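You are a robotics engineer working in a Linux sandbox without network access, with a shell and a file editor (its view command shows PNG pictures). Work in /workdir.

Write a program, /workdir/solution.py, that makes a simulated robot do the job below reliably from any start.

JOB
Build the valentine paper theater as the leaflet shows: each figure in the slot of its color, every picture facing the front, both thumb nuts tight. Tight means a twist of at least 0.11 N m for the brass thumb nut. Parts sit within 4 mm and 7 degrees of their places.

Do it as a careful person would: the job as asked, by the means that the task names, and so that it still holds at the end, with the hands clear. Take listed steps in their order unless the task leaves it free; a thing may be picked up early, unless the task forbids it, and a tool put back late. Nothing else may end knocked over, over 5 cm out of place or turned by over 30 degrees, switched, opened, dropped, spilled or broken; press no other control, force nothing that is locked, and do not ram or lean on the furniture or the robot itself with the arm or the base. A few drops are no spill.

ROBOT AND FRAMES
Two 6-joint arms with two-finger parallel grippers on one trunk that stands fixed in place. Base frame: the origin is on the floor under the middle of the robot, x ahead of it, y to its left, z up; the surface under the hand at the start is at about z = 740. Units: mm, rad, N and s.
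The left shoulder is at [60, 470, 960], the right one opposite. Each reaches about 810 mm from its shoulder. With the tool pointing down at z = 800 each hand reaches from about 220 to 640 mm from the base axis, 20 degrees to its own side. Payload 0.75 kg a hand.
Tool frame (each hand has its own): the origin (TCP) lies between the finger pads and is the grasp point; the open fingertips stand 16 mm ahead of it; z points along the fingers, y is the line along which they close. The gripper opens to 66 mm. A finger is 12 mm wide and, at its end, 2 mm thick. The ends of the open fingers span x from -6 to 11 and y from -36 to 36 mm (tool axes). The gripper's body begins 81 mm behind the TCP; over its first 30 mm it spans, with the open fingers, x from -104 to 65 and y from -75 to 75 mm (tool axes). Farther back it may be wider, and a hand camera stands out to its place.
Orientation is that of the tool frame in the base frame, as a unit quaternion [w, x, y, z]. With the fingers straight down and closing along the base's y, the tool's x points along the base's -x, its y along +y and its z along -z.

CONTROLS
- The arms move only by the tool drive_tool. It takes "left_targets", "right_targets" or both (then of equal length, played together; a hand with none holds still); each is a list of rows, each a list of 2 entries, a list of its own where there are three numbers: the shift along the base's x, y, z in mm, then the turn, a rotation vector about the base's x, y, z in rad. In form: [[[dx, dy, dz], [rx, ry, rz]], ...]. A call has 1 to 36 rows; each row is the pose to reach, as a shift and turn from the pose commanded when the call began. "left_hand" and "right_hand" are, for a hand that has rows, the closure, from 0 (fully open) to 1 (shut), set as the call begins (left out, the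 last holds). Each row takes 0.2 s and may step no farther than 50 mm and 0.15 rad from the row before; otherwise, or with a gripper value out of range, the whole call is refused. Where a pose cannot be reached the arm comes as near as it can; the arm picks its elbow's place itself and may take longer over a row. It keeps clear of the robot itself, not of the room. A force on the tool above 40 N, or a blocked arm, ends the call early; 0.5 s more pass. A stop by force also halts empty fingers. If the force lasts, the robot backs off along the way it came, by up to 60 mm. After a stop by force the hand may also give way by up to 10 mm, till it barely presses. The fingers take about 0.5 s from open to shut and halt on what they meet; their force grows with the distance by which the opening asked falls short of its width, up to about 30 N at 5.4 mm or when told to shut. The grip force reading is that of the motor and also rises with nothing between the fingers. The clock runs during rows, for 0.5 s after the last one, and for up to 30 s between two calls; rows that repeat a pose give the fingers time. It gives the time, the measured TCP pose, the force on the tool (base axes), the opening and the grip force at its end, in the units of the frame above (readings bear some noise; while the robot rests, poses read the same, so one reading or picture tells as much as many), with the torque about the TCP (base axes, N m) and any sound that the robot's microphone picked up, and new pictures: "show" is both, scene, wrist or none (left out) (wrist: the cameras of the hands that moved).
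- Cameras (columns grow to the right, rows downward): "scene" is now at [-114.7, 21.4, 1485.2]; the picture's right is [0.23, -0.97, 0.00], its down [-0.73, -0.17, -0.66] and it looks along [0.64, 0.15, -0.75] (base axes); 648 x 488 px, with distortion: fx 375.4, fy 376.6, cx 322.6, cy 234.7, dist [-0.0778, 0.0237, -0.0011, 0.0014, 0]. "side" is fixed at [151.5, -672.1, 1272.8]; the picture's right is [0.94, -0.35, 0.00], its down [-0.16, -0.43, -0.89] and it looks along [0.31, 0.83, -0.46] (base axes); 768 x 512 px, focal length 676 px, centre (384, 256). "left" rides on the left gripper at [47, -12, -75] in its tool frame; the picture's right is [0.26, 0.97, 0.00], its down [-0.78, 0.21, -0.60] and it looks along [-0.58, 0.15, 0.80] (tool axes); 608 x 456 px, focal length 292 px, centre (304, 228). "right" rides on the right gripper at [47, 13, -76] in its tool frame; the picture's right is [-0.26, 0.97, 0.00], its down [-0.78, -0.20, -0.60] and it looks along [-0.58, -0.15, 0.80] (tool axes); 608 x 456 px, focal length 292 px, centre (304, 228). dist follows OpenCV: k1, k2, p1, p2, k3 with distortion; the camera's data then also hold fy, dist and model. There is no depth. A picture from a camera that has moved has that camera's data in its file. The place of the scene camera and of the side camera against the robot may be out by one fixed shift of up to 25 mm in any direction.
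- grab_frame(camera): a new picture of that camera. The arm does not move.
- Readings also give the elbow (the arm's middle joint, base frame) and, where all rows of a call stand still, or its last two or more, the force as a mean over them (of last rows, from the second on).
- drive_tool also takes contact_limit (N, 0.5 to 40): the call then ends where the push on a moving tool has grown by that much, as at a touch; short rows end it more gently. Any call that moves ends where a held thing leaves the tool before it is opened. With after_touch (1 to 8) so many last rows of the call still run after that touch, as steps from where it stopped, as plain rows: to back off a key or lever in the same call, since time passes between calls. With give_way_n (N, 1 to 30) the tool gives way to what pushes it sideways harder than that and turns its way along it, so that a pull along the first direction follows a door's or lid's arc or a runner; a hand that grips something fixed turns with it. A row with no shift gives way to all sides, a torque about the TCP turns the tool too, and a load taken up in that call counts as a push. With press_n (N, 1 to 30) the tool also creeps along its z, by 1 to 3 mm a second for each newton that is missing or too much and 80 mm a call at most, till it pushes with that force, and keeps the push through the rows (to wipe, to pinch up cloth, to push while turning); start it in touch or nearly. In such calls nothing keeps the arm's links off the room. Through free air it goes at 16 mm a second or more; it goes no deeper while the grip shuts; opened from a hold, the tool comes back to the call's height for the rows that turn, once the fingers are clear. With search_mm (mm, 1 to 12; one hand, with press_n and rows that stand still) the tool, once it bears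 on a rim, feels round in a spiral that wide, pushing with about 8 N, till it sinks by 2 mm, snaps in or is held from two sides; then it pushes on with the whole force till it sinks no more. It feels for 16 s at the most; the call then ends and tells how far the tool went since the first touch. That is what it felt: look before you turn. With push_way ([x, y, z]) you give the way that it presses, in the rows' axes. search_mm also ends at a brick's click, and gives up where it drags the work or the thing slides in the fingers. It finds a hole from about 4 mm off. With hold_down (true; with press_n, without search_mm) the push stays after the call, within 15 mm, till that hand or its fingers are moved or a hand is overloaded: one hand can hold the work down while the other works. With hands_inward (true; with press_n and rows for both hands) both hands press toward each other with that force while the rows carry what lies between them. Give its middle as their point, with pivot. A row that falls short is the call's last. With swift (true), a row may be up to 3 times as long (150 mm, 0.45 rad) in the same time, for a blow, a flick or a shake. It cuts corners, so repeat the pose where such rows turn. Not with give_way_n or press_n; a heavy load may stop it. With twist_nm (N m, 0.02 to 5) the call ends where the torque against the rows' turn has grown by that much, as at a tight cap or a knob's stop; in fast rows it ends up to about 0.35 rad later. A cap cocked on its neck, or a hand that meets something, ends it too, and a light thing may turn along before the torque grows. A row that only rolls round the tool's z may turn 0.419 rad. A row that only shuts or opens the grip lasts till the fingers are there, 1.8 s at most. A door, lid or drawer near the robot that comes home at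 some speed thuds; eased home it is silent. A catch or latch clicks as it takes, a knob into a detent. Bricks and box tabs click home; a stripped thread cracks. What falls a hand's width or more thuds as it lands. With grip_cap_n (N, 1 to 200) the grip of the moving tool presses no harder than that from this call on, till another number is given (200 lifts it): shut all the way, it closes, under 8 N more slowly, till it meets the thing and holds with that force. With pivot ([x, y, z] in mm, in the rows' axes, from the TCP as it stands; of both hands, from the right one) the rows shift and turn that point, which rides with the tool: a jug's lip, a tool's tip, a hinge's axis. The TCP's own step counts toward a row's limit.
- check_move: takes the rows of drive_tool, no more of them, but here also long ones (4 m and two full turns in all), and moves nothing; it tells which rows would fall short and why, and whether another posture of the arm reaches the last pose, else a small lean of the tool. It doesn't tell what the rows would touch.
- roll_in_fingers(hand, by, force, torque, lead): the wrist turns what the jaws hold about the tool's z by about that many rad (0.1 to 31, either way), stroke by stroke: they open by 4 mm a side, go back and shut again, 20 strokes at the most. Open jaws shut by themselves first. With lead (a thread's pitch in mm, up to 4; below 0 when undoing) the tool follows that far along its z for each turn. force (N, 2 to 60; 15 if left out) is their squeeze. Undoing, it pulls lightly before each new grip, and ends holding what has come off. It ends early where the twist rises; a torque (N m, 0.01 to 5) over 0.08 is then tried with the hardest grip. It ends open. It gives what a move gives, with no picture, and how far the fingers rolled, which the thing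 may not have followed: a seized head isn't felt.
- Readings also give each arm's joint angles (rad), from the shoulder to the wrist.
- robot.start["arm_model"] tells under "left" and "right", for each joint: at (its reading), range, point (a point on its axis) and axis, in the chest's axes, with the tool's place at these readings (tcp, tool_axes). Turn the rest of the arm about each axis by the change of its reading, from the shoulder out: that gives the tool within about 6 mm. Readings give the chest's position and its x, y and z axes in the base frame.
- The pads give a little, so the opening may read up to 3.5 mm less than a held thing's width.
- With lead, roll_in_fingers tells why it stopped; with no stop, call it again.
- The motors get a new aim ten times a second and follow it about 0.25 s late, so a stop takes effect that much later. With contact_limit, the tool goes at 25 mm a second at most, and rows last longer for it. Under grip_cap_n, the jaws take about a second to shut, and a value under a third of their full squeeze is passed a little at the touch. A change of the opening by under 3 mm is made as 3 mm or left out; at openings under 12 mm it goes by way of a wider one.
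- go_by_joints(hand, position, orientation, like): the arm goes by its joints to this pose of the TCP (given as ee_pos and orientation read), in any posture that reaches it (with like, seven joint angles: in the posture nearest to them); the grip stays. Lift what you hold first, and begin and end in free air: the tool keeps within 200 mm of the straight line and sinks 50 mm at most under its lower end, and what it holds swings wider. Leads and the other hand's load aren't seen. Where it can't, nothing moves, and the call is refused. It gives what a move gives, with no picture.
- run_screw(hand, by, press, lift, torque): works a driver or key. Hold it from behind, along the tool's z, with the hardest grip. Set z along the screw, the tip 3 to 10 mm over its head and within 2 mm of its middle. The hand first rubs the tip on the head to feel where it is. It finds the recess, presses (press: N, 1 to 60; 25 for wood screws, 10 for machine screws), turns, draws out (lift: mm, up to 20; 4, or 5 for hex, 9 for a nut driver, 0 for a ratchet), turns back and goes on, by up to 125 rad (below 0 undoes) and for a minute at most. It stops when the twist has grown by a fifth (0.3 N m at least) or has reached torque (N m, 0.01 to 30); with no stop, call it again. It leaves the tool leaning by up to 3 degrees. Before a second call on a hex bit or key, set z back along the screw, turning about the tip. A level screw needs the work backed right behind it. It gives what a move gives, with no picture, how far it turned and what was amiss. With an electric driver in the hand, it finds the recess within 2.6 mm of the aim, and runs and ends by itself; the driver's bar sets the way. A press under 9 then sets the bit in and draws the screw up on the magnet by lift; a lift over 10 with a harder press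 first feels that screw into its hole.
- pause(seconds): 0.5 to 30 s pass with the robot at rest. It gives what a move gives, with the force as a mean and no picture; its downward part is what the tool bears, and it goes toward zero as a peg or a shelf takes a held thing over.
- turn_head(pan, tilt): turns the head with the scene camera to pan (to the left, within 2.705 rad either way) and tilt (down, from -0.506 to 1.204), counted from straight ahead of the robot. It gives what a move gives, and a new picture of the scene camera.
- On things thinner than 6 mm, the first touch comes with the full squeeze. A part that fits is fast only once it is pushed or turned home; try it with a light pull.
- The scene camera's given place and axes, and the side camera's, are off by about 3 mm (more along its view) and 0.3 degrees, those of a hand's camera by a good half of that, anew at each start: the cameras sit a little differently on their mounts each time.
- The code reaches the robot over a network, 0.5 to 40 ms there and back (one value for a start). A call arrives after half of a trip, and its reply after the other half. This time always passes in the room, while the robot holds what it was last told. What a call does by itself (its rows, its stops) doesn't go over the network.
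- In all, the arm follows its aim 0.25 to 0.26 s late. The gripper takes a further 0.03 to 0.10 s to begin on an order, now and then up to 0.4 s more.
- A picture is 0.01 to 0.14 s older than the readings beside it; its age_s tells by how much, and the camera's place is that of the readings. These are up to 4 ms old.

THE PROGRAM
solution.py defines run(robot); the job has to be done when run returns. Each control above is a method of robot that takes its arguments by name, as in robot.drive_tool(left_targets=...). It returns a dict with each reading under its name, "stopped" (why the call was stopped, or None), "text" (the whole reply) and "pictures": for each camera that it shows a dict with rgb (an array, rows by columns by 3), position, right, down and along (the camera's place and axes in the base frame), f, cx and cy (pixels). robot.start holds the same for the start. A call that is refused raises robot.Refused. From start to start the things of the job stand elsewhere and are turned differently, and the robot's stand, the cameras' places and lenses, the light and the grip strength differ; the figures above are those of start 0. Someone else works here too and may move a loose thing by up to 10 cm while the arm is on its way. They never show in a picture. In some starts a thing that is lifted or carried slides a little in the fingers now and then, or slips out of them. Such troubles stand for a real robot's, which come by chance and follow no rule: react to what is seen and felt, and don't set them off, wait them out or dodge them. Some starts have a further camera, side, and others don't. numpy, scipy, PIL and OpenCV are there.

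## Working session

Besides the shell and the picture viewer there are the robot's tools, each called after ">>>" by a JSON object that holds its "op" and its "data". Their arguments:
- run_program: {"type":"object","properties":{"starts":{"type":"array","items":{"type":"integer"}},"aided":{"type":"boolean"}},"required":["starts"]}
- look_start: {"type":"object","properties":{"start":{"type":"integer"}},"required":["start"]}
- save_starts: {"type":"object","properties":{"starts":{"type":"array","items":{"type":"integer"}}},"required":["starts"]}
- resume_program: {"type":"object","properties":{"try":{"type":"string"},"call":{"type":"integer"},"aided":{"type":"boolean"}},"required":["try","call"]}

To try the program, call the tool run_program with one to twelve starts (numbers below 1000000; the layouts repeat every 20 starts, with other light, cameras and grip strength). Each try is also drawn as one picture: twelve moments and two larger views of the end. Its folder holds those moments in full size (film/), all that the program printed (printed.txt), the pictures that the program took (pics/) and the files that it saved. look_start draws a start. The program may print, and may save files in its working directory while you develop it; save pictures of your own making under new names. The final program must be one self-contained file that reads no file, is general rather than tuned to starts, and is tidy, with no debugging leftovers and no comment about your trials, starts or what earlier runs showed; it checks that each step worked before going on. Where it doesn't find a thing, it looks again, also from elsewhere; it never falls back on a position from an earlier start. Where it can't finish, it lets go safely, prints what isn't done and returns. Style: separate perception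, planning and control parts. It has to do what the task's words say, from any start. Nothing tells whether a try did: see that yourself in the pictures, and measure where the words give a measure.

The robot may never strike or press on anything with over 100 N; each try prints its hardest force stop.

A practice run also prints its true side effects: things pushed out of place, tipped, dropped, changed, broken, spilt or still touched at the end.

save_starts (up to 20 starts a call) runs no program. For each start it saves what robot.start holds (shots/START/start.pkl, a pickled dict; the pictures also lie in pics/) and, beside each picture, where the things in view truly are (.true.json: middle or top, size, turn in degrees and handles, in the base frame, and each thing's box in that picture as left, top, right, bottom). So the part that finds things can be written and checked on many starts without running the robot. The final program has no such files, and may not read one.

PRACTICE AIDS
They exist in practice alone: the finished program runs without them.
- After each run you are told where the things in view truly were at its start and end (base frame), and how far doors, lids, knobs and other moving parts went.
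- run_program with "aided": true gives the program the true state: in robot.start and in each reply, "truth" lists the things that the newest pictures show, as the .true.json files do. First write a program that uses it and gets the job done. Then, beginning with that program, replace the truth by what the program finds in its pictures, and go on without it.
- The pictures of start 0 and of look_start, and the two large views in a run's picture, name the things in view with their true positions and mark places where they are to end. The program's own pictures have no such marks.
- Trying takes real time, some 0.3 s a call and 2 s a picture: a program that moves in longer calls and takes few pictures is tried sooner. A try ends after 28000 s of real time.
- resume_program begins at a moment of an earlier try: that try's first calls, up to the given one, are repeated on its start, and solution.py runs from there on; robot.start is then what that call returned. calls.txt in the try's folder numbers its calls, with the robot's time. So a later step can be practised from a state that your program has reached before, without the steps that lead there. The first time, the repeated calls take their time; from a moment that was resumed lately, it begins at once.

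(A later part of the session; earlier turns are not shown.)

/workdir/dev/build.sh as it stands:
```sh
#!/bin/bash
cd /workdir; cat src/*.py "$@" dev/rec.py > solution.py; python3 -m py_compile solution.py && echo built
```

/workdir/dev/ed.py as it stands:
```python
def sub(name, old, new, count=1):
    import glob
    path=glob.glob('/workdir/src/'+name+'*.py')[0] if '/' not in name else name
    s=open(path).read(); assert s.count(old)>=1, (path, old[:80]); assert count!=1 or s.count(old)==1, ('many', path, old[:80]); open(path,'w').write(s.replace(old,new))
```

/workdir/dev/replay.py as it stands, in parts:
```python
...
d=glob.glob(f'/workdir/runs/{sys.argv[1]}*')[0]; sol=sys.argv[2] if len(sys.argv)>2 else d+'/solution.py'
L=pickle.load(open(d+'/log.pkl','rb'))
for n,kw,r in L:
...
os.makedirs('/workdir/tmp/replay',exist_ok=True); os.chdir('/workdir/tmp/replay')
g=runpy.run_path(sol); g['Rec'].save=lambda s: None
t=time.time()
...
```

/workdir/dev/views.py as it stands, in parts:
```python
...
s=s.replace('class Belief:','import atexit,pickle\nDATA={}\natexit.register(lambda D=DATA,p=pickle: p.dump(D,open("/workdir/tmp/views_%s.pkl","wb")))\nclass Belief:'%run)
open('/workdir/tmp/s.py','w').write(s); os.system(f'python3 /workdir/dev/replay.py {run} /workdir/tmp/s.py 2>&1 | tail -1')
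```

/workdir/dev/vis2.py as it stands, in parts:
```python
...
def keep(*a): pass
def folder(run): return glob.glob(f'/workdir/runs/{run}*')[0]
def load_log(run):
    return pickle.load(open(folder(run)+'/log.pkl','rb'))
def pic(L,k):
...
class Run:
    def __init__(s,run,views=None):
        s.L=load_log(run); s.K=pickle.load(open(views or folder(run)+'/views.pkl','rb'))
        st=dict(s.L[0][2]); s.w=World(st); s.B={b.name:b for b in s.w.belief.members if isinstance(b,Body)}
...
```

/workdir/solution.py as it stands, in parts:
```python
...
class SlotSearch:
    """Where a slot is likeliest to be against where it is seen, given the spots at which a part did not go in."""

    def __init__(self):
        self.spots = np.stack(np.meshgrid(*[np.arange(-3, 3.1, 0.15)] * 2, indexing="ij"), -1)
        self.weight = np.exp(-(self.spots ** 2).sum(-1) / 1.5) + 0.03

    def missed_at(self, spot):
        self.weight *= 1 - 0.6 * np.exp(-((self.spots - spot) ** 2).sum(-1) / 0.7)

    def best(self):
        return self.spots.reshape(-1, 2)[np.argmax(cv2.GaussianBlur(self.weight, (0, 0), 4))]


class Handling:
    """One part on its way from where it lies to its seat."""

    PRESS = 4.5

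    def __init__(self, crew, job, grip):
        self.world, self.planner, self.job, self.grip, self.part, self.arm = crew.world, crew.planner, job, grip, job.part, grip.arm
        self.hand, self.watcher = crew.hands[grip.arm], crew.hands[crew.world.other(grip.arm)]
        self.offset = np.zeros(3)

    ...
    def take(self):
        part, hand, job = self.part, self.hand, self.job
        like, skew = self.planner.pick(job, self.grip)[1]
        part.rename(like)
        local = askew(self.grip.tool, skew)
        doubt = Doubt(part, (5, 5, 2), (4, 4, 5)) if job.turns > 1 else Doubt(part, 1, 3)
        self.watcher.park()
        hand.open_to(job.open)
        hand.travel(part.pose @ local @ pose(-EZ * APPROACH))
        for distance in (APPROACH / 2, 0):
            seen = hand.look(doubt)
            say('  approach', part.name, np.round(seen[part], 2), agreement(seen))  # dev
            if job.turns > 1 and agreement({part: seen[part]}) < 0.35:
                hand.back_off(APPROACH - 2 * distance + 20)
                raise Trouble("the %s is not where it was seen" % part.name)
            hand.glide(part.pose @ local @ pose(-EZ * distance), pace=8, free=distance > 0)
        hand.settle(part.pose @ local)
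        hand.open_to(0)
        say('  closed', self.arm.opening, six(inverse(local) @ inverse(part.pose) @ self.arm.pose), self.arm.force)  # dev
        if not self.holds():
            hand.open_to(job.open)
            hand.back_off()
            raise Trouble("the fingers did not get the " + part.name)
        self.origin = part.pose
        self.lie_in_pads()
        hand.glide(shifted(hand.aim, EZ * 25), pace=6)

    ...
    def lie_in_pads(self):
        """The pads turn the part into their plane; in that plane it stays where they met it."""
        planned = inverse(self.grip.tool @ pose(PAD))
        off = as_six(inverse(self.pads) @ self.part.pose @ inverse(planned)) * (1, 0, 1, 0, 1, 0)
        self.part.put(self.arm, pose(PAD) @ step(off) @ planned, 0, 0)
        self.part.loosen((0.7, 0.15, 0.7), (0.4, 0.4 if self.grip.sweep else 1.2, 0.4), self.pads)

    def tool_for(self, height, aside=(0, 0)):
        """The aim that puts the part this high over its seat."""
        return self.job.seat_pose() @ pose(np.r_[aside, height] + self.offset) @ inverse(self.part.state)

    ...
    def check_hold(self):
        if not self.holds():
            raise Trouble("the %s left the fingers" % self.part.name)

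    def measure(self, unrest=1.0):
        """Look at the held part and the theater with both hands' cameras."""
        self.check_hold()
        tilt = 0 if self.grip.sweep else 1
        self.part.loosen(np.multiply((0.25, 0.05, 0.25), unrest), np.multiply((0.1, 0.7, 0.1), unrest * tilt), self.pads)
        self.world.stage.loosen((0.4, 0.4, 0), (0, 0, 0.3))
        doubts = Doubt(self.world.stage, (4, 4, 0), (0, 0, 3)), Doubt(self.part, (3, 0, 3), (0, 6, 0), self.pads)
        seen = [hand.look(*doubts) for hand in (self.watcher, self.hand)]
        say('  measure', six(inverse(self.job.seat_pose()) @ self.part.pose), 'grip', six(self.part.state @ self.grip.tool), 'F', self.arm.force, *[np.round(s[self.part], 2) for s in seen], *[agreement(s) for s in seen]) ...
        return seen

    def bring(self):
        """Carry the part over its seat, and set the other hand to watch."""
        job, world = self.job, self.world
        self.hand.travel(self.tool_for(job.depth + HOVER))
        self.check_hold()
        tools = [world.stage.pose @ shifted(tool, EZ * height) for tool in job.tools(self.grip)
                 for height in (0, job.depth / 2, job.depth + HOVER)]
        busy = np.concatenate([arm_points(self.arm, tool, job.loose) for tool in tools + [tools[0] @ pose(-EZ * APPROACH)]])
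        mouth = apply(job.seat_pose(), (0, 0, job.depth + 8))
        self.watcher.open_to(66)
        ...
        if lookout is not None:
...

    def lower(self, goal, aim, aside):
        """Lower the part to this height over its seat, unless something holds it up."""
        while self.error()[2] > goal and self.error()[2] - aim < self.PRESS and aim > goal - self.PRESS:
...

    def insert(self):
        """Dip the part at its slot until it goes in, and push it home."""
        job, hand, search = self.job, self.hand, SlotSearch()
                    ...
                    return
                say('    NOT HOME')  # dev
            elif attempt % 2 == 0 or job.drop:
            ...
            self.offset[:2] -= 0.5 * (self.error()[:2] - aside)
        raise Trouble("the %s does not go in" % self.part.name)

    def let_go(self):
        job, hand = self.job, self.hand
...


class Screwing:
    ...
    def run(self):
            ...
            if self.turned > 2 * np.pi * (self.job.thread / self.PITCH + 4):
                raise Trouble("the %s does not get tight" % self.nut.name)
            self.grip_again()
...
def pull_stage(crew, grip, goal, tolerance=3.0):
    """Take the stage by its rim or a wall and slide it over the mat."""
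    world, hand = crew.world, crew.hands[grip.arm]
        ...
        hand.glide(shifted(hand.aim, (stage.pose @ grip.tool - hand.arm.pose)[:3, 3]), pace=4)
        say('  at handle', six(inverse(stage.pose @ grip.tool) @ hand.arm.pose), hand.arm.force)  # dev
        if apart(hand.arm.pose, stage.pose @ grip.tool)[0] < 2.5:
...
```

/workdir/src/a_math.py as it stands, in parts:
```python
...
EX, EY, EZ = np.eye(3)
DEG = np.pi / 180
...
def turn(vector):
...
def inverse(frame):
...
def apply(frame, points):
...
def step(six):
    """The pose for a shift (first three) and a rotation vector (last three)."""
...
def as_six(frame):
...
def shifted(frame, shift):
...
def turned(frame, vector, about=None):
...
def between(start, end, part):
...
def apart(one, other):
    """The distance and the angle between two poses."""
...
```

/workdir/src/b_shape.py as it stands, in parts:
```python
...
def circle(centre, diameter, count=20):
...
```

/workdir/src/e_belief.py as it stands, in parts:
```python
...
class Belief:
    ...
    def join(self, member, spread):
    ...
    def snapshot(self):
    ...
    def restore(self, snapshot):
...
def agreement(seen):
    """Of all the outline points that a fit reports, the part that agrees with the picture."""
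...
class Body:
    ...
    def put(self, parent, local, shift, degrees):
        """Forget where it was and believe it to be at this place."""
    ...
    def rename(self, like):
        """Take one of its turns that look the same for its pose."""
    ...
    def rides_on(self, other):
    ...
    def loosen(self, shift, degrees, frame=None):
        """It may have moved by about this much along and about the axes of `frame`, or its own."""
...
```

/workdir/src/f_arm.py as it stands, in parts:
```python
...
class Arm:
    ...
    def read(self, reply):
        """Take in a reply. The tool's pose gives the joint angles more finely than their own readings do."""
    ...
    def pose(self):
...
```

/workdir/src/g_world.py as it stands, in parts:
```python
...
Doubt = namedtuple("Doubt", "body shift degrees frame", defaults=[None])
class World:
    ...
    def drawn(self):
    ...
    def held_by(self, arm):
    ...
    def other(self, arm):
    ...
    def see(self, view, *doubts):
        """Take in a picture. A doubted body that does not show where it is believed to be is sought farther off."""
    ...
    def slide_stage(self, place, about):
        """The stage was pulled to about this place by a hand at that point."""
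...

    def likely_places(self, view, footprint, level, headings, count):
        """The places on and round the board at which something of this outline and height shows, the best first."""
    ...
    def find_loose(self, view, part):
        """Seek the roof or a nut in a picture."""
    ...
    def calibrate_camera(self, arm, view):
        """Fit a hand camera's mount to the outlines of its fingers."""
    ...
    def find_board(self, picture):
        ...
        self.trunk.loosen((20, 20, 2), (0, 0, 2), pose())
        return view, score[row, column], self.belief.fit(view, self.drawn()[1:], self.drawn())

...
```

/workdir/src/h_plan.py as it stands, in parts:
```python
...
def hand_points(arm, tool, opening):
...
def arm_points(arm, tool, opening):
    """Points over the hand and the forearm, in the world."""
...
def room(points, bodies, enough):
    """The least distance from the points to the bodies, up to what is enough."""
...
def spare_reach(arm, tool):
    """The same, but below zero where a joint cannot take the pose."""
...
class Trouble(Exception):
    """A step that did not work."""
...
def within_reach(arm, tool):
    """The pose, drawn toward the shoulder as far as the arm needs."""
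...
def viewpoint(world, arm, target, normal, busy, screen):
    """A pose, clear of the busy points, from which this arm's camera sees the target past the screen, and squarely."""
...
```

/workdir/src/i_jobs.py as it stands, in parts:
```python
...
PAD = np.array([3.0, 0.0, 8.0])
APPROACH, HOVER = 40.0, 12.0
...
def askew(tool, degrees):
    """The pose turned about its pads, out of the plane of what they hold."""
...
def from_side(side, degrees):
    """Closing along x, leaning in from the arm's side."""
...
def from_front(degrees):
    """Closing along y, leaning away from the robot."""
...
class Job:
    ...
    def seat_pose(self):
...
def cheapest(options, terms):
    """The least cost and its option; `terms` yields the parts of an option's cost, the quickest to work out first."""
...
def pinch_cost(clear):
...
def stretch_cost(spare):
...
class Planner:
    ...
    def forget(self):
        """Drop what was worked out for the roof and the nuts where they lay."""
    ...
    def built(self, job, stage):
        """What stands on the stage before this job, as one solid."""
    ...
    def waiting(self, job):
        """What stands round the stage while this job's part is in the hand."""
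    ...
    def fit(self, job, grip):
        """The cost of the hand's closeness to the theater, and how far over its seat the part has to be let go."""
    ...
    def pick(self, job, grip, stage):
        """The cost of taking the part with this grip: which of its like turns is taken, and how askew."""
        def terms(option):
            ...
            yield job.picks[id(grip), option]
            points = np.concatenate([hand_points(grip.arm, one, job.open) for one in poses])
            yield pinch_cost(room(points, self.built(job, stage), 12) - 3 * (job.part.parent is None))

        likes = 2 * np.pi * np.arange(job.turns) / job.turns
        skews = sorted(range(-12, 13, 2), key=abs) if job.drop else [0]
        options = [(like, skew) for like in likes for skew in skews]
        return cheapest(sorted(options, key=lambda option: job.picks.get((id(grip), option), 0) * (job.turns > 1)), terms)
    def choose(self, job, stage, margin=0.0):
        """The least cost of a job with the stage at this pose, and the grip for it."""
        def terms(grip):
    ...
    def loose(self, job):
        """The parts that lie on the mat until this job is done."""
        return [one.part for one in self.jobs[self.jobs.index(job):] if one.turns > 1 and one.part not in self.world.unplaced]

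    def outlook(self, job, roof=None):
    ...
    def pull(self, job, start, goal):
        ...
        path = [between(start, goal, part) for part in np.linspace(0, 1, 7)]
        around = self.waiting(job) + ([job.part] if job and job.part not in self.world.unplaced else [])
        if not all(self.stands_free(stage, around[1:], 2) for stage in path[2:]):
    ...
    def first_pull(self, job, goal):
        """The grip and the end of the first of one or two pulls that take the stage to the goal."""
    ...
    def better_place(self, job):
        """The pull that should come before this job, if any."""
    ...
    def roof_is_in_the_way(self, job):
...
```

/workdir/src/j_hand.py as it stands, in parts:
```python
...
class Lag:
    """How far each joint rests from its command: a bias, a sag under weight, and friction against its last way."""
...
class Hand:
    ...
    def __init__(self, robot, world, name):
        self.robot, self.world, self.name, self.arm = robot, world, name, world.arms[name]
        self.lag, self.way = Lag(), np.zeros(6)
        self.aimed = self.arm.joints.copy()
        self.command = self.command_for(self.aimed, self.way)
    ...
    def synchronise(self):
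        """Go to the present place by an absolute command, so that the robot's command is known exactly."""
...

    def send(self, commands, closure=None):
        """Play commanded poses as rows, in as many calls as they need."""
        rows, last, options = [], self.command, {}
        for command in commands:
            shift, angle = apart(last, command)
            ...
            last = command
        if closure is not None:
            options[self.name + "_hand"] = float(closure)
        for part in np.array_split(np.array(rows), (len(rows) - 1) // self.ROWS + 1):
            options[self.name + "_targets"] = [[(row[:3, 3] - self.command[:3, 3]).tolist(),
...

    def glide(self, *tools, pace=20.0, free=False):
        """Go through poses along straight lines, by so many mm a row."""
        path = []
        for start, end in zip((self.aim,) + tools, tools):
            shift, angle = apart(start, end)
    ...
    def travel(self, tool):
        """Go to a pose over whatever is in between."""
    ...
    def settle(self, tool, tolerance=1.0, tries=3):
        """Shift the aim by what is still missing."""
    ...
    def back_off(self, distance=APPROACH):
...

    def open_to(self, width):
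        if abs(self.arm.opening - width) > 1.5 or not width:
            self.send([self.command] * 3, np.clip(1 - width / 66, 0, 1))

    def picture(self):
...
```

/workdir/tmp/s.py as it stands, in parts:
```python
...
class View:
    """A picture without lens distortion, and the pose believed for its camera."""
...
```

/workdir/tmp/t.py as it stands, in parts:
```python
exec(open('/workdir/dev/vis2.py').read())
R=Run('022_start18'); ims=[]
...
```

```bash
cd /workdir; cat > tmp/e.py <<'E'
exec(open('/workdir/dev/ed.py').read())
sub('i_','''            points = np.concatenate([hand_points(grip.arm, one, job.open) for one in poses])
            yield pinch_cost(room(points, self.built(job, stage), 12) - 3 * (job.part.parent is None))

''','''            points = np.concatenate([hand_points(grip.arm, one, job.open) for one in poses])
            yield pinch_cost(room(points, self.built(job, stage), 15) - 3)

        if job.part.parent is not None:
            return 0.0, (0.0, 0)
''')
sub('i_','''        return [one.part for one in self.jobs[self.jobs.index(job):] if one.turns > 1 and one.part not in self.world.unplaced]''',
'''        return [one.part for one in self.jobs[self.jobs.index(job):]
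                if one.turns > 1 and one.part.parent is None and one.part not in self.world.unplaced]''')
sub('i_','''        around = self.waiting(job) + ([job.part] if job and job.part not in self.world.unplaced else [])''',
'''        around = self.waiting(job) + ([job.part] if job and job.part.parent is None else [])''')
# hand
sub('j_','''        self.lag, self.way = Lag(), np.zeros(6)
''','''        self.lag, self.way, self.grip_order = Lag(), np.zeros(6), {}
''')
sub('j_','''    def send(self, commands, closure=None):
        """Play commanded poses as rows, in as many calls as they need."""
        rows, last, options = [], self.command, {}
''','''    def send(self, commands):
        """Play commanded poses as rows, in as many calls as they need."""
        rows, last = [], self.command
        options, self.grip_order = self.grip_order, {}
''')
sub('j_','''        if closure is not None:
            options[self.name + "_hand"] = float(closure)
''','')
sub('j_','''    def glide(self, *tools, pace=20.0, free=False):
        """Go through poses along straight lines, by so many mm a row."""
        path = []
''','''    def glide(self, *tools, pace=20.0, free=False, wait=0):
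        """Go through poses along straight lines, by so many mm a row, after so many rows at rest."""
        path = [self.aimed] * wait
''')
sub('j_','''    def open_to(self, width):
        if abs(self.arm.opening - width) > 1.5 or not width:
            self.send([self.command] * 3, np.clip(1 - width / 66, 0, 1))
''','''    def order_opening(self, width):
        """The fingers go to this width as the next move begins."""
        self.grip_order = {self.name + "_hand": float(np.clip(1 - width / 66, 0, 1))}

    def open_to(self, width):
        self.order_opening(width)
        self.send([self.command] * 3)
''')
# world
sub('g_','''    def likely_places(''','''    def find_stage(self, view):
        """Seek the stage, with what stands on it, near its last place and then all round that."""
        stage, group = self.stage, [body for body in self.drawn() if body.rides_on(self.stage)]
        seen = self.see(view, Doubt(stage, (30, 30, 0), (0, 0, 15)))
        last, best = stage.pose, (agreement({body: seen[body] for body in group}), self.belief.snapshot())
        before = best[1]
        for shift in circle((0, 0), 130, 8):
            if best[0] > 0.5:
                break
            self.belief.restore(before)
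            stage.put(None, shifted(last, (*shift, 0)), (25, 25, 0), (0, 0, 15))
            merit = agreement(self.belief.fit(view, group, self.drawn()))
            if merit > best[0] + 0.05:
                best = merit, self.belief.snapshot()
        self.belief.restore(best[1])
        say('   stage', best[0], six(stage.pose))  # dev
        return best[0] > 0.4

    def likely_places(''')
E
python3 tmp/e.py
cat > src/k_skills.py <<'E'


# ============================================================================
# Control: taking a part, setting it in, screwing a nut down, pulling the stage
# ============================================================================

class SlotSearch:
    """Where a slot is likeliest to be against where it is seen, given the spots at which a part did not go in."""

    def __init__(self):
        self.spots = np.stack(np.meshgrid(*[np.arange(-3, 3.1, 0.15)] * 2, indexing="ij"), -1)
        self.weight = np.exp(-(self.spots ** 2).sum(-1) / 1.5) + 0.03

    def missed_at(self, spot):
        self.weight *= 1 - 0.75 * np.exp(-((self.spots - spot) ** 2).sum(-1) / 0.9)

    def best(self):
        return self.spots.reshape(-1, 2)[np.argmax(cv2.GaussianBlur(self.weight, (0, 0), 4))]


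def shows(body, looks, least=0.25):
    """Whether one of these looks found the body where it is believed to be."""
    return max(agreement({body: seen[body]}) for seen in looks) > least


class Handling:
    """One part on its way from where it lies to its seat."""

    PRESS = 4.5

    def __init__(self, crew, job, grip):
        self.world, self.planner, self.job, self.grip, self.part, self.arm = crew.world, crew.planner, job, grip, job.part, grip.arm
        self.hand, self.watcher = crew.hands[grip.arm], crew.hands[crew.world.other(grip.arm)]
        self.offset, self.origin = np.zeros(3), job.part.pose

    @property
    def pads(self):
        return self.arm.pose @ pose(PAD)

    def take(self):
        part, hand, job = self.part, self.hand, self.job
        like, skew = self.planner.pick(job, self.grip, self.world.stage.pose)[1]
        part.rename(pose(rotation=turn(EZ * like)))
        local = askew(self.grip.tool, skew)
        doubt = Doubt(part, (5, 5, 2), (4, 4, 5)) if job.turns > 1 else Doubt(part, 1, 3)
        self.watcher.park()
        hand.order_opening(job.open)
        hand.travel(part.pose @ local @ pose(-EZ * APPROACH))
        for distance in (APPROACH / 2, 0):
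            seen = hand.look(doubt)
            say('  approach', part.name, np.round(seen[part], 2), agreement(seen))  # dev
            if not shows(part, [seen], 0.35 if job.turns > 1 else 0.2):
                raise Trouble("the %s is not where it was seen" % part.name)
            hand.glide(part.pose @ local @ pose(-EZ * distance), pace=8, free=distance > 0)
        hand.settle(part.pose @ local)
        hand.open_to(0)
        say('  closed', self.arm.opening, six(inverse(local) @ inverse(part.pose) @ self.arm.pose), self.arm.force)  # dev
        if not self.holds():
            hand.open_to(job.open)
            raise Trouble("the fingers did not get the " + part.name)
        self.origin = part.pose
        self.lie_in_pads()
        hand.glide(shifted(hand.aim, EZ * 25), pace=6)
        self.check_hold()

    def holds(self):
        return abs(self.arm.opening - self.job.shut) < 1 + self.job.shut / 12

    def check_hold(self):
        if not self.holds():
            raise Trouble("the %s left the fingers" % self.part.name)

    def lie_in_pads(self):
        """The pads turn the part into their plane; in that plane it stays where they met it."""
        planned = inverse(self.grip.tool @ pose(PAD))
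        off = as_six(inverse(self.pads) @ self.part.pose @ inverse(planned)) * (1, 0, 1, 0, 1, 0)
        self.part.put(self.arm, pose(PAD) @ step(off) @ planned, 0, 0)
        self.part.loosen((0.7, 0.15, 0.7), (0.4, 0.4 if self.grip.sweep else 1.2, 0.4), self.pads)

    def tool_for(self, height, aside=(0, 0)):
        """The aim that puts the part this high over its seat."""
        return self.job.seat_pose() @ pose(np.r_[aside, height] + self.offset) @ inverse(self.part.state)

    def error(self):
        return (inverse(self.job.seat_pose()) @ self.part.pose)[:3, 3]

    def measure(self, unrest=1.0):
        """Look at the held part and the theater with both hands' cameras."""
        self.check_hold()
        stage, tilt = self.world.stage, 0 if self.grip.sweep else 1
        self.part.loosen(np.multiply((0.25, 0.05, 0.25), unrest), np.multiply((0.1, 0.7, 0.1), unrest * tilt), self.pads)
        stage.loosen((0.4, 0.4, 0), (0, 0, 0.3))
        doubts = Doubt(stage, (4, 4, 0), (0, 0, 3)), Doubt(self.part, (3, 0, 3), (0, 6, 0), self.pads)
        looks = [hand.look(*doubts) for hand in (self.watcher, self.hand)]
        theater = [agreement({body: seen[body] for body in seen if body.rides_on(stage)}) for seen in looks]
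        say('  measure', six(inverse(self.job.seat_pose()) @ self.part.pose), 'grip', six(self.part.state @ self.grip.tool), 'F', self.arm.force, *[np.round(s[self.part], 2) for s in looks], *theater)  # dev
        if max(theater) < 0.3:
            raise Trouble("the stage is not where it was seen")

    def bring(self):
        """Carry the part over its seat, and set the other hand to watch."""
        job, world = self.job, self.world
        self.offset = np.zeros(3)
        self.hand.travel(self.tool_for(job.depth + HOVER))
        self.check_hold()
        seated = self.tool_for(0)
        tools = [shifted(seated, EZ * height) for height in (0, job.depth / 2, job.depth + HOVER)] + [seated @ pose(-EZ * APPROACH)]
        busy = np.concatenate([arm_points(self.arm, tool, job.loose) for tool in tools])
        screen = arm_points(self.arm, self.tool_for(job.depth + 3), job.shut)
        mouth = apply(job.seat_pose(), (0, 0, job.depth + 4))
        lookout = viewpoint(world, self.watcher.arm, mouth, world.stage.pose[:3, :3] @ job.facing, busy, screen)
        say('  lookout', None if lookout is None else (lookout @ self.watcher.arm.camera.state)[:3, 3] - mouth)  # dev
        if lookout is not None:
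            self.watcher.order_opening(66)
            self.watcher.travel(lookout)
        self.measure(2)

    def lower(self, goal, aim, aside):
        """Lower the part to this height over its seat, unless something holds it up."""
        while self.error()[2] > goal and self.error()[2] - aim < self.PRESS and aim > goal - self.PRESS:
            inside = self.job.depth - self.error()[2]
            aim -= np.clip(min(inside, aim - goal + 2), 2.5, 25)
            self.hand.glide(self.tool_for(aim, aside), pace=4)
            if inside > 15:
                self.offset[:2] -= 0.5 * (self.error()[:2] - aside)
            say('     lower', aim, self.error(), self.arm.force)  # dev
        return aim

    def insert(self):
        """Dip the part at its slot until it goes in, and push it home."""
        job, hand, search = self.job, self.hand, SlotSearch()
        hand.glide(self.tool_for(job.depth + 5), pace=4, free=True)
        self.measure()
        self.offset -= 0.6 * (self.error() - EZ * (job.depth + 5))
        for attempt in range(18):
            aside, aim = search.best(), job.depth - 3.5
            way_up = [shifted(hand.aim, EZ * (job.depth + 9 - self.error()[2])), self.tool_for(job.depth + 4, aside)]
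            hand.glide(*way_up[:2 * attempt], self.tool_for(aim, aside), pace=3)
            say('    peck', aside, self.error() - EZ * job.depth, self.arm.force)  # dev
            if self.error()[2] < job.depth - 0.8 or attempt % 3 == 0:
                aim = self.lower(job.depth - 2.5, aim, aside)
            if self.error()[2] < job.depth - 2.5:
                goal = max(job.thread, self.planner.fit(job, self.grip)[1]) + 0.3
                self.lower(goal, aim, aside)
                self.measure()
                if self.error()[2] < goal + 1.5:
                    return
                say('    NOT HOME')  # dev
            elif attempt % 2 == 0 or job.drop:
                self.measure()
            search.missed_at(self.error()[:2])
            self.offset[:2] -= 0.5 * (self.error()[:2] - aside)
        raise Trouble("the %s does not go in" % self.part.name)

    def let_go(self):
        """Open the fingers, draw them back, and check that the part sits."""
        job, hand, part = self.job, self.hand, self.part
        pressed = self.arm.pose[2, 3] - hand.aim[2, 3] + self.offset[2]
        if pressed > 2:
            hand.glide(shifted(hand.aim, EZ * min(pressed - 1, self.PRESS)))
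        hand.open_to(job.loose)
        part.put(job.base, job.seat_on_base, *job.play)
        self.world.stage.loosen((0.7, 0.7, 0), (0, 0, 0.5))
        hand.back_off()
        doubts = Doubt(self.world.stage, (4, 4, 0), (0, 0, 3)), Doubt(part, (2, 2, 3 + job.drop / 3), 3)
        looks = [one.look(*doubts) for one in (self.watcher, hand)]
        say('  left', six(inverse(job.seat_pose()) @ part.pose), *[np.round(s[part], 2) for s in looks], 'stage', six(self.world.stage.pose))  # dev
        shift, angle = apart(job.seat_pose(), part.pose)
        if not job.thread and (shift > 3 or angle > 5 * DEG or not shows(part, looks)):
            raise Trouble("the %s does not sit at its place" % part.name)

    def put_down(self, place):
        """Set the part down off the stage."""
        hand, over = self.hand, shifted(place, EZ * 20) @ inverse(self.part.state)
        hand.travel(over)
        hand.settle(over, 1.5)
        self.check_hold()
        hand.glide(shifted(hand.aim, -EZ * 21.5), pace=4)
        hand.open_to(self.job.open)
        self.part.put(None, place, (2, 2, 0.3), (0.3, 0.3, 2))
        hand.back_off()
        seen = hand.look(Doubt(self.part, (5, 5, 2), 4))
        say('  put down', six(self.part.pose), seen[self.part])  # dev


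class Screwing:
    """Turns a nut down its stud, stroke by stroke, until the twist of two strokes on end shows that it is tight."""

    PITCH, SEATING, TIGHT, MOST_TURNS = 1.0, 0.08, 0.2, 12

    def __init__(self, handling):
        self.world, self.job, self.grip, self.hand = handling.world, handling.job, handling.grip, handling.hand
        self.arm, self.nut = self.hand.arm, handling.part
        self.angle, self.turns, self.running = 0.0, 0.0, [0.07]
        self.height = self.job.thread if self.nut.parent is self.arm else handling.error()[2]

    def tool_at(self, angle):
        return self.job.seat_pose() @ pose(EZ * 1.5, turn(EZ * angle)) @ self.grip.tool

    def stroke(self, near_seat):
        """Grip and turn clockwise to the end of the sweep, in short strides near the seat. Tells whether it got tight."""
        hand, start, end = self.hand, self.angle, -self.grip.sweep
        held, axis, firm = hand.aim, self.job.seat_pose()[:3, 3], 0
        free_turn = (self.height - 0.5) / self.PITCH * 2 * np.pi
        trace = []  # dev
        hand.order_opening(0)
        while self.angle > end + DEG and firm < 2:
            stride = 7 * DEG if near_seat else max(18 * DEG, free_turn - (start - self.angle))
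            stride = min(stride, self.angle - end)
            angles = np.linspace(self.angle, self.angle - stride, int(stride / (33 * DEG)) + 2)[1:]
            tools = [shifted(turned(held, EZ * (angle - start), axis), -EZ * (3 if near_seat else 1)) for angle in angles]
            hand.glide(*tools, pace=35, wait=2 * (self.angle == start))
            self.angle -= stride
            if abs(self.arm.opening - self.job.shut) > 3:
                raise Trouble("the fingers did not get the " + self.nut.name)
            twist = self.arm.twist / self.arm.pose[2, 2]
            extra = twist - np.median(self.running[-20:])
            trace.append((twist, *(inverse(held) @ turned(self.arm.pose, EZ * (start - self.angle), axis) @ pose(PAD))[:3, 3] - PAD))  # dev
            firm, near_seat = (firm + 1) * (extra > self.TIGHT), near_seat or extra > self.SEATING and free_turn < 2 * np.pi
            if extra < self.SEATING:
                self.running.append(twist)
        self.turns += (start - self.angle) / (2 * np.pi)
        self.height = max(0.0, self.height - self.PITCH * (start - self.angle) / (2 * np.pi))
        say('    stroke', self.turns, 'height', self.height, np.array(trace)[:, 0], 'off', np.abs(np.array(trace)[:, 1:]).max(0).round(1), self.arm.opening, self.arm.force)  # dev
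        return firm > 0

    def release(self, twisted):
        """The nut stays on its stud; a hard twist may have turned the theater about that."""
        job, stage = self.job, self.world.stage
        self.nut.put(job.base, job.seat_on_base @ pose(EZ * self.height), (0.2, 0.2, 0.7), 0)
        stage.loosen((1, 1, 0), (0, 0, 5 if twisted else 0.7), job.seat_pose())
        if twisted:
            self.hand.open_to(job.loose)
            self.look()
        else:
            self.hand.order_opening(job.loose)

    def look(self):
        seen = self.hand.look(Doubt(self.world.stage, (6, 6, 0), (0, 0, 10), self.job.seat_pose()))
        height = (inverse(self.job.seat_pose()) @ self.nut.pose)[2, 3]
        say('    nut', height, np.round(seen[self.nut], 2), agreement(seen), 'stage', six(self.world.stage.pose))  # dev
        if not shows(self.nut, [seen]):
            raise Trouble("the %s is not on its stud" % self.nut.name)
        self.height = min(self.height, height + 0.2)

    def sweep_back(self, looking):
        hand, sweep = self.hand, self.grip.sweep
        count = int((sweep + 4 * DEG - self.angle) / (33 * DEG)) + 2
        tools = [self.tool_at(angle) for angle in np.linspace(self.angle, sweep + 4 * DEG, count)[1:]]
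        hand.glide(*tools, *[self.tool_at(sweep)] * (not looking), pace=35, wait=2)
        if looking:
            self.look()
            hand.glide(self.tool_at(sweep), pace=10, free=True)
        hand.settle(self.tool_at(sweep), 1.5, 2)
        self.angle = sweep

    def come_back(self):
        """Bring the open hand round a nut that is on its stud already."""
        self.hand.order_opening(self.job.open)
        self.hand.travel(self.tool_at(0) @ pose(-EZ * APPROACH))
        self.look()
        self.hand.glide(self.tool_at(0), pace=8)
        self.hand.settle(self.tool_at(0))

    def run(self):
        if self.nut.parent is not self.arm:
            self.come_back()
        tight, looked_at = False, -1.0
        while self.turns < self.MOST_TURNS:
            before, tight = tight, self.stroke(near_seat=tight)
            self.release(tight)
            if tight and before:
                return
            looking = self.turns > looked_at + 0.7
            looked_at = self.turns if looking else looked_at
            self.sweep_back(looking)
        raise Trouble("the %s does not get tight" % self.nut.name)


def pull_stage(crew, grip, goal, tolerance=5.0):
    """Take the stage by its rim or a wall and slide it over the mat."""
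    world, hand = crew.world, crew.hands[grip.arm]
    stage, by_rim = world.stage, grip.tool[2, 3] < 15
    doubt, width = Doubt(stage, (5, 5, 0), (0, 0, 5)), 16 if by_rim else 24
    away = pose(EZ * APPROACH) @ grip.tool if by_rim else grip.tool @ pose(-EZ * APPROACH)
    near = between(grip.tool, away, 0.3)
    crew.hands[world.other(grip.arm)].park()
    hand.order_opening(width)
    hand.travel(stage.pose @ away)
    if not shows(stage, [hand.look(doubt)]):
        raise Trouble("the stage is not where it was seen")
    for _ in range(4):
        hand.glide(stage.pose @ near, pace=6)
        hand.look(doubt)
        hand.settle(stage.pose @ near, 0.8)
        hand.glide(shifted(hand.aim, (stage.pose @ grip.tool - hand.arm.pose)[:3, 3]), pace=4)
        say('  at handle', six(inverse(stage.pose @ grip.tool) @ hand.arm.pose), hand.arm.force)  # dev
        if apart(hand.arm.pose, stage.pose @ grip.tool)[0] < 2.5:
            break
    hand.open_to(0)
    gripped, held = abs(hand.arm.opening - 11) < 2.5, inverse(stage.pose) @ hand.arm.pose
    say('  gripped', hand.arm.opening)  # dev
    for attempt in range(3 * gripped):
        start = stage.pose
        if np.dot(apart(start, goal), (1, 80)) < tolerance:
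            break
        aim, count = inverse(start) @ shifted(hand.aim, -EZ * (attempt == 0)), int(np.dot(apart(start, goal), (1, 150)) / 15) + 1
        hand.glide(*[between(start, goal, (k + 1) / count) @ aim for k in range(count)], pace=7)
        world.slide_stage(hand.arm.pose @ inverse(held), hand.arm.pose[:3, 3])
        looks = hand.look(doubt), crew.look_from_head(doubt)
        held = inverse(stage.pose) @ hand.arm.pose
        say('  pulled', six(inverse(goal) @ stage.pose), *[agreement(s) for s in looks], hand.arm.force, hand.arm.opening)  # dev
    hand.glide(pose(EZ * (hand.aim[2, 3] - hand.arm.pose[2, 3])) @ hand.arm.pose)
    hand.open_to(width)
    stage.loosen((1, 1, 0), (0, 0, 1))
    hand.glide(stage.pose @ away, pace=6)
    hand.look(doubt)
    say('  stage at', six(stage.pose))  # dev
    if not gripped:
        raise Trouble("the fingers did not get the stage")
E
cat > src/l_run.py <<'E'


# ============================================================================
# The job from start to end
# ============================================================================

class Crew:
    TRIES = 5

    def __init__(self, robot):
        self.robot, self.world = robot, World(robot.start)
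        self.hands = {arm: Hand(robot, self.world, name) for name, arm in self.world.arms.items()}
        self.planner, self.handling, self.done = Planner(self.world), None, []

    def head_view(self):
        return View(self.robot.grab_frame(camera="scene")["pictures"]["scene"], self.world.head)

    def look_from_head(self, *doubts):
        return self.world.see(self.head_view(), *doubts)

    def park(self):
        for hand in sorted(self.hands.values(), key=lambda hand: -hand.aim[2, 3]):
            hand.park()

    def find_board(self):
        """Seek the board in the first picture, and then with the head turned other ways."""
        picture = self.robot.start["pictures"]["scene"]
        for pan, tilt in ((0, 0.9), (0.3, 0.8), (-0.3, 0.8), (0, 0.7), (None, None)):
            merit = agreement(self.world.find_board(picture))
            say('board', merit, six(self.world.trunk.pose))  # dev
            if merit > 0.4:
                return
            if pan is not None:
                picture = self.robot.turn_head(pan=pan, tilt=tilt)["pictures"]["scene"]
        raise Trouble("the board is not to be seen")

    def survey(self):
        """Find the board, and learn from a few looks at it how each arm truly stands."""
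        self.find_board()
        for arm, hand in self.hands.items():
            self.world.calibrate_camera(arm, View(self.robot.start["pictures"][arm.name], arm.camera))
            hand.synchronise()
        for arm, hand in self.hands.items():
            self.hands[self.world.other(arm)].park()
            for tool in (pose((-110, arm.side * 170, 1000), from_front(20)), pose((-60, arm.side * 150, 960), from_front(30)),
                         pose((-50, arm.side * 110, 950), from_side(arm.side, 40))):
                hand.travel(within_reach(arm, tool))
                seen = hand.look()
                say('calibrate', agreement(seen), arm.state[3:9] * 1e3)  # dev
        self.look_round()

    def views(self):
        """Views of the whole board: from the head with both hands out of the way, then from each free hand."""
        self.park()
        yield self.head_view()
        for arm, hand in self.hands.items():
            if not self.world.held_by(arm):
                hand.order_opening(66)
                for x, y in ((-170, 110), (-120, 260)):
                    hand.travel(within_reach(arm, pose((x, arm.side * y, 1010), from_front(-5))))
                    yield hand.picture()
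                hand.park()

    def loose_parts(self):
        return [job.part for job in self.planner.jobs if job.turns > 1 and job.part.parent is None]

    def look_round(self):
        """Find the stage and the parts that lie loose anew."""
        world, loose = self.world, self.loose_parts()
        world.unplaced.update(loose)
        for view in self.views():
            stage_found = world.find_stage(view)
            for part in loose:
                if part in world.unplaced:
                    world.find_loose(view, part)
            if stage_found and not world.unplaced.intersection(loose):
                break
        nuts = [part for part in loose if part.name.endswith("nut")]
        found = sorted((nut.pose for nut in nuts if nut not in world.unplaced), key=lambda place: -place[1, 3])
        if len(found) == 2:
            for nut, place in zip(nuts, found):
                nut.put(None, place, (2, 2, 0), 0)
        self.planner.forget()

    def glance(self):
        """Check from the head that nothing loose has been moved."""
        seen = self.look_from_head()
        things = [thing for thing in [self.world.stage] + self.loose_parts() if thing in seen]
        say('glance', *[np.round(seen[thing], 2) for thing in things])  # dev
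        if any(seen[thing][0] > 8 and seen[thing][1] < 0.25 for thing in things):
            self.look_round()

    def regroup(self):
        """After a step that did not work: draw the hands back and find things anew."""
        for arm, hand in self.hands.items():
            part = self.world.held_by(arm)
            if part and self.handling.holds() and not self.handling.screwing:
                continue
            if part:
                self.handling.lose_part()
            if arm.pose[2, 3] < 940:
                hand.open_to(min(66, arm.opening + 8))
                hand.back_off()
        self.look_round()

    def park_roof(self):
        job, stage = self.planner.roof, self.world.stage.pose
        grip = cheapest(job.grips, lambda one: (one.cost, self.planner.pick(job, one, stage)[0],
                                                stretch_cost(spare_reach(one.arm, Planner.ROOF_REST @ one.tool))))[1]
        if grip is None:
            raise Trouble("no hand can move the roof out of the way")
        self.handling = Handling(self, job, grip)
        self.handling.take()
        self.handling.put_down(Planner.ROOF_REST)
        self.planner.forget()

    def make_way(self, job):
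        for _ in range(6):
            pull = self.planner.better_place(job)
            if self.planner.roof_is_in_the_way(job):
                say('PARK ROOF')  # dev
                self.park_roof()
            elif pull:
                say('PULL', pull[0].arm.name, six(pull[0].tool), six(pull[1]))  # dev
                pull_stage(self, *pull)
            else:
                break

    def take_up(self, job):
        """Get the stage to where this job can be done, and the part into a hand."""
        if self.handling and self.handling.part.parent is self.handling.arm:
            self.handling.put_down(self.handling.origin)
        self.glance()
        if job.part in self.world.unplaced:
            raise Trouble("the %s is not to be seen" % job.part.name)
        self.make_way(job)
        cost, grip = self.planner.choose(job, self.world.stage.pose)
        if grip is None:
            raise Trouble("no hand can bring the %s to its place" % job.part.name)
        say('JOB', job.part.name, grip.arm.name, cost, 'tilt', np.arccos(-grip.tool[2, 2]) / DEG, 'sweep', grip.sweep / DEG, 'drop', self.planner.fit(job, grip)[1], 'skew', self.planner.pick(job, grip, self.world.stage.pose)[1][1])  # dev
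        self.handling = Handling(self, job, grip)
        if not (job.thread and job.part.parent is job.base):
            self.handling.take()

    def do(self, job):
        if not isinstance(job.part.parent, Arm):
            self.take_up(job)
        handling = self.handling
        if job.part.parent is handling.arm:
            handling.bring()
            handling.insert()
        if job.thread:
            handling.screw()
        handling.let_go()
        self.done.append(job)

    def put_stage_back(self, home):
        for _ in range(3):
            pull = np.dot(apart(self.world.stage.pose, home), (1, 80)) > 8 and self.planner.first_pull(None, home)
            if pull:
                pull_stage(self, *pull)

    def persist(self, action, *details):
        """Try an action, and after each trouble regroup and try it again."""
        for attempt in range(self.TRIES):
            try:
                if attempt:
                    self.regroup()
                return action(*details)
            except (Trouble, self.robot.Refused) as trouble:
                print("Trouble:", trouble)
                say('TROUBLE', trouble)  # dev
        raise Trouble("gave up")

    def finish(self):
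        """Leave the hands empty and clear."""
        if self.handling and self.handling.part.parent is self.handling.arm:
            self.handling.put_down(self.handling.origin)
        self.park()


def run(robot):
    crew = Crew(robot)
    try:
        crew.persist(crew.survey)
        home = crew.world.stage.pose
        for job in crew.planner.jobs:
            crew.persist(crew.do, job)
        crew.persist(crew.put_stage_back, home)
    except Trouble as trouble:
        print("Trouble:", trouble)
    try:
        crew.persist(crew.finish)
    except Trouble:
        print("The hands could not be drawn clear.")
    missing = [job.part.name for job in crew.planner.jobs if job not in crew.done]
    print("Not done: " + ", ".join(missing) if missing else "The theater is built.")
E
cat > tmp/e.py <<'E'
exec(open('/workdir/dev/ed.py').read())
sub('g_','''        return view, score[row, column], self.belief.fit(view, self.drawn()[1:], self.drawn())''','''        return self.belief.fit(view, self.drawn()[1:], self.drawn())''')
sub('k_','''        self.offset, self.origin = np.zeros(3), job.part.pose
''','''        self.offset, self.origin, self.screwing = np.zeros(3), job.part.pose, False
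''')
sub('k_','''    def let_go(self):''','''    def screw(self):
        self.watcher.park()
        self.screwing = True
        Screwing(self).run()

    def lose_part(self):
        """The part is no longer carried: a nut that was being turned is on its stud, anything else has to be found."""
        if self.screwing:
            self.part.put(self.job.base, self.job.seat_on_base @ pose(EZ * self.job.thread), (0.2, 0.2, 1), 0)
        else:
            self.part.put(None, self.origin, 0, 0)
            self.world.unplaced.add(self.part)

    def let_go(self):''')
E
python3 tmp/e.py
cat > dev/rec.py <<'E'


import pickle, time, sys
np.set_printoptions(precision=2, suppress=True, linewidth=220)
class Rec:
    def __init__(s, robot):
        s.robot = robot; s.start = robot.start; s.Refused = robot.Refused; s.count = 0; s.file = open('log.stream', 'wb'); s.add('start', {}, robot.start)
    def add(s, name, kw, r):
        r = dict(r); r['wall'] = time.time(); s.time = r.get('time', getattr(s, 'time', 0))
        if r.get('pictures'):
            r['pictures'] = {k: {**p, 'rgb': cv2.imencode('.png', np.ascontiguousarray(p['rgb']))[1]} for k, p in r['pictures'].items()}
        pickle.dump((name, kw, r), s.file); s.file.flush(); s.count += 1
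        odd = [l for l in r.get('text', '').split('\n') if l and not l.startswith(('left', 'right', 'time', 'chest', 'head', 'taken'))]
        if odd and name != 'start': say('TEXT', odd)
    def __getattr__(s, name):
        f = getattr(s.robot, name)
        def call(**kw):
            r = f(**kw); s.add(name, kw, r); return r
        return call
OUT = open('out.txt', 'w'); KEPT = open('views.stream', 'wb')
def say(*a):
    print(REC.count - 1, *[round(float(x), 2) if isinstance(x, (float, np.floating)) else x for x in a], file=OUT, flush=True)
def six(p):
    d = as_six(p); return np.r_[d[:3], d[3:] / DEG].round(1)
def keep(view, drawn):
    pickle.dump((REC.count - 1, dict(pose=view.pose, bodies={b.name: b.pose for b in drawn})), KEPT); KEPT.flush()
plain_run = run
def run(robot):
    global REC
    REC = Rec.__new__(Rec); REC.__init__(robot); t = time.process_time(); w = time.time()
    try: globals().get('experiment', plain_run)(REC)
    except Exception:
        import traceback; traceback.print_exc(); traceback.print_exc(file=OUT); OUT.flush()
    finally: say('END cpu', time.process_time() - t, 'sim', REC.time, 'wall', time.time() - w)
E
sed -i 's/s.time = r.get(.time., getattr(s, .time., 0))/s.time = r.get("time", s.__dict__.get("time", 0))/' dev/rec.py
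cat > tmp/e.py <<'E'
exec(open('/workdir/dev/ed.py').read())
sub('/workdir/dev/vis2.py','''def folder(run): return glob.glob(f'/workdir/runs/{run}*')[0]
def load_log(run):
    return pickle.load(open(folder(run)+'/log.pkl','rb'))''','''def folder(run): return run if run[0]=='/' else f'/workdir/runs/{run}' if os.path.isdir(f'/workdir/runs/{run}') else glob.glob(f'/workdir/runs/{run}*')[0]
def stream(path):
    out=[]; f=open(path,'rb')
    try:
        while 1: out.append(pickle.load(f))
    except (EOFError,pickle.UnpicklingError): return out
def load_log(run):
    d=folder(run); return stream(d+'/log.stream') if os.path.exists(d+'/log.stream') else pickle.load(open(d+'/log.pkl','rb'))''')
sub('/workdir/dev/vis2.py',"s.K=pickle.load(open(views or folder(run)+'/views.pkl','rb'))","d=folder(run); s.K=dict(stream(views or d+'/views.stream')) if os.path.exists(d+'/views.stream') else pickle.load(open(d+'/views.pkl','rb'))")
sub('/workdir/dev/replay.py',"L=pickle.load(open(d+'/log.pkl','rb'))","""L=[]; f=open(d+'/log.stream','rb')
try:
    while 1: L.append(pickle.load(f))
except EOFError: pass""")
sub('/workdir/dev/replay.py',"; g['Rec'].save=lambda s: None","")
E
python3 tmp/e.py; dev/build.sh; python3 - <<'E'
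import pickle
s=pickle.load(open('/workdir/shots/1/start.pkl','rb'))
print({k:{a:b for a,b in p.items() if a!='rgb'} for k,p in s['pictures'].items() if k in('scene','left')})
E
```

```text
built
{'scene': {'position': array([-125.1,   14.8, 1471.8]), 'right': array([ 0.1773, -0.9842,  0.    ]), 'down': array([-0.8273, -0.149 , -0.5417]), 'along': array([ 0.5331,  0.096 , -0.8406]), 'f': 298.9, 'cx': 322.6, 'cy': 234.7, 'fy': 299.8, 'dist': array([-0.0778,  0.0237, -0.0011,  0.0014,  0.    ]), 'model': 'radial', 'age_s': 0.029}, 'left': {'position': array([ 267.3,  150.6, 1117.3]), 'right': array([-0.2534,  0.9672,  0.0176]), 'down': array([0.7846, 0.1949, 0.5886]), 'along': array([ 0.5658,  0.163 , -0.8083]), 'f': 292.2, 'cx': 304.0, 'cy': 228.0, 'age_s': 0.037}}
```

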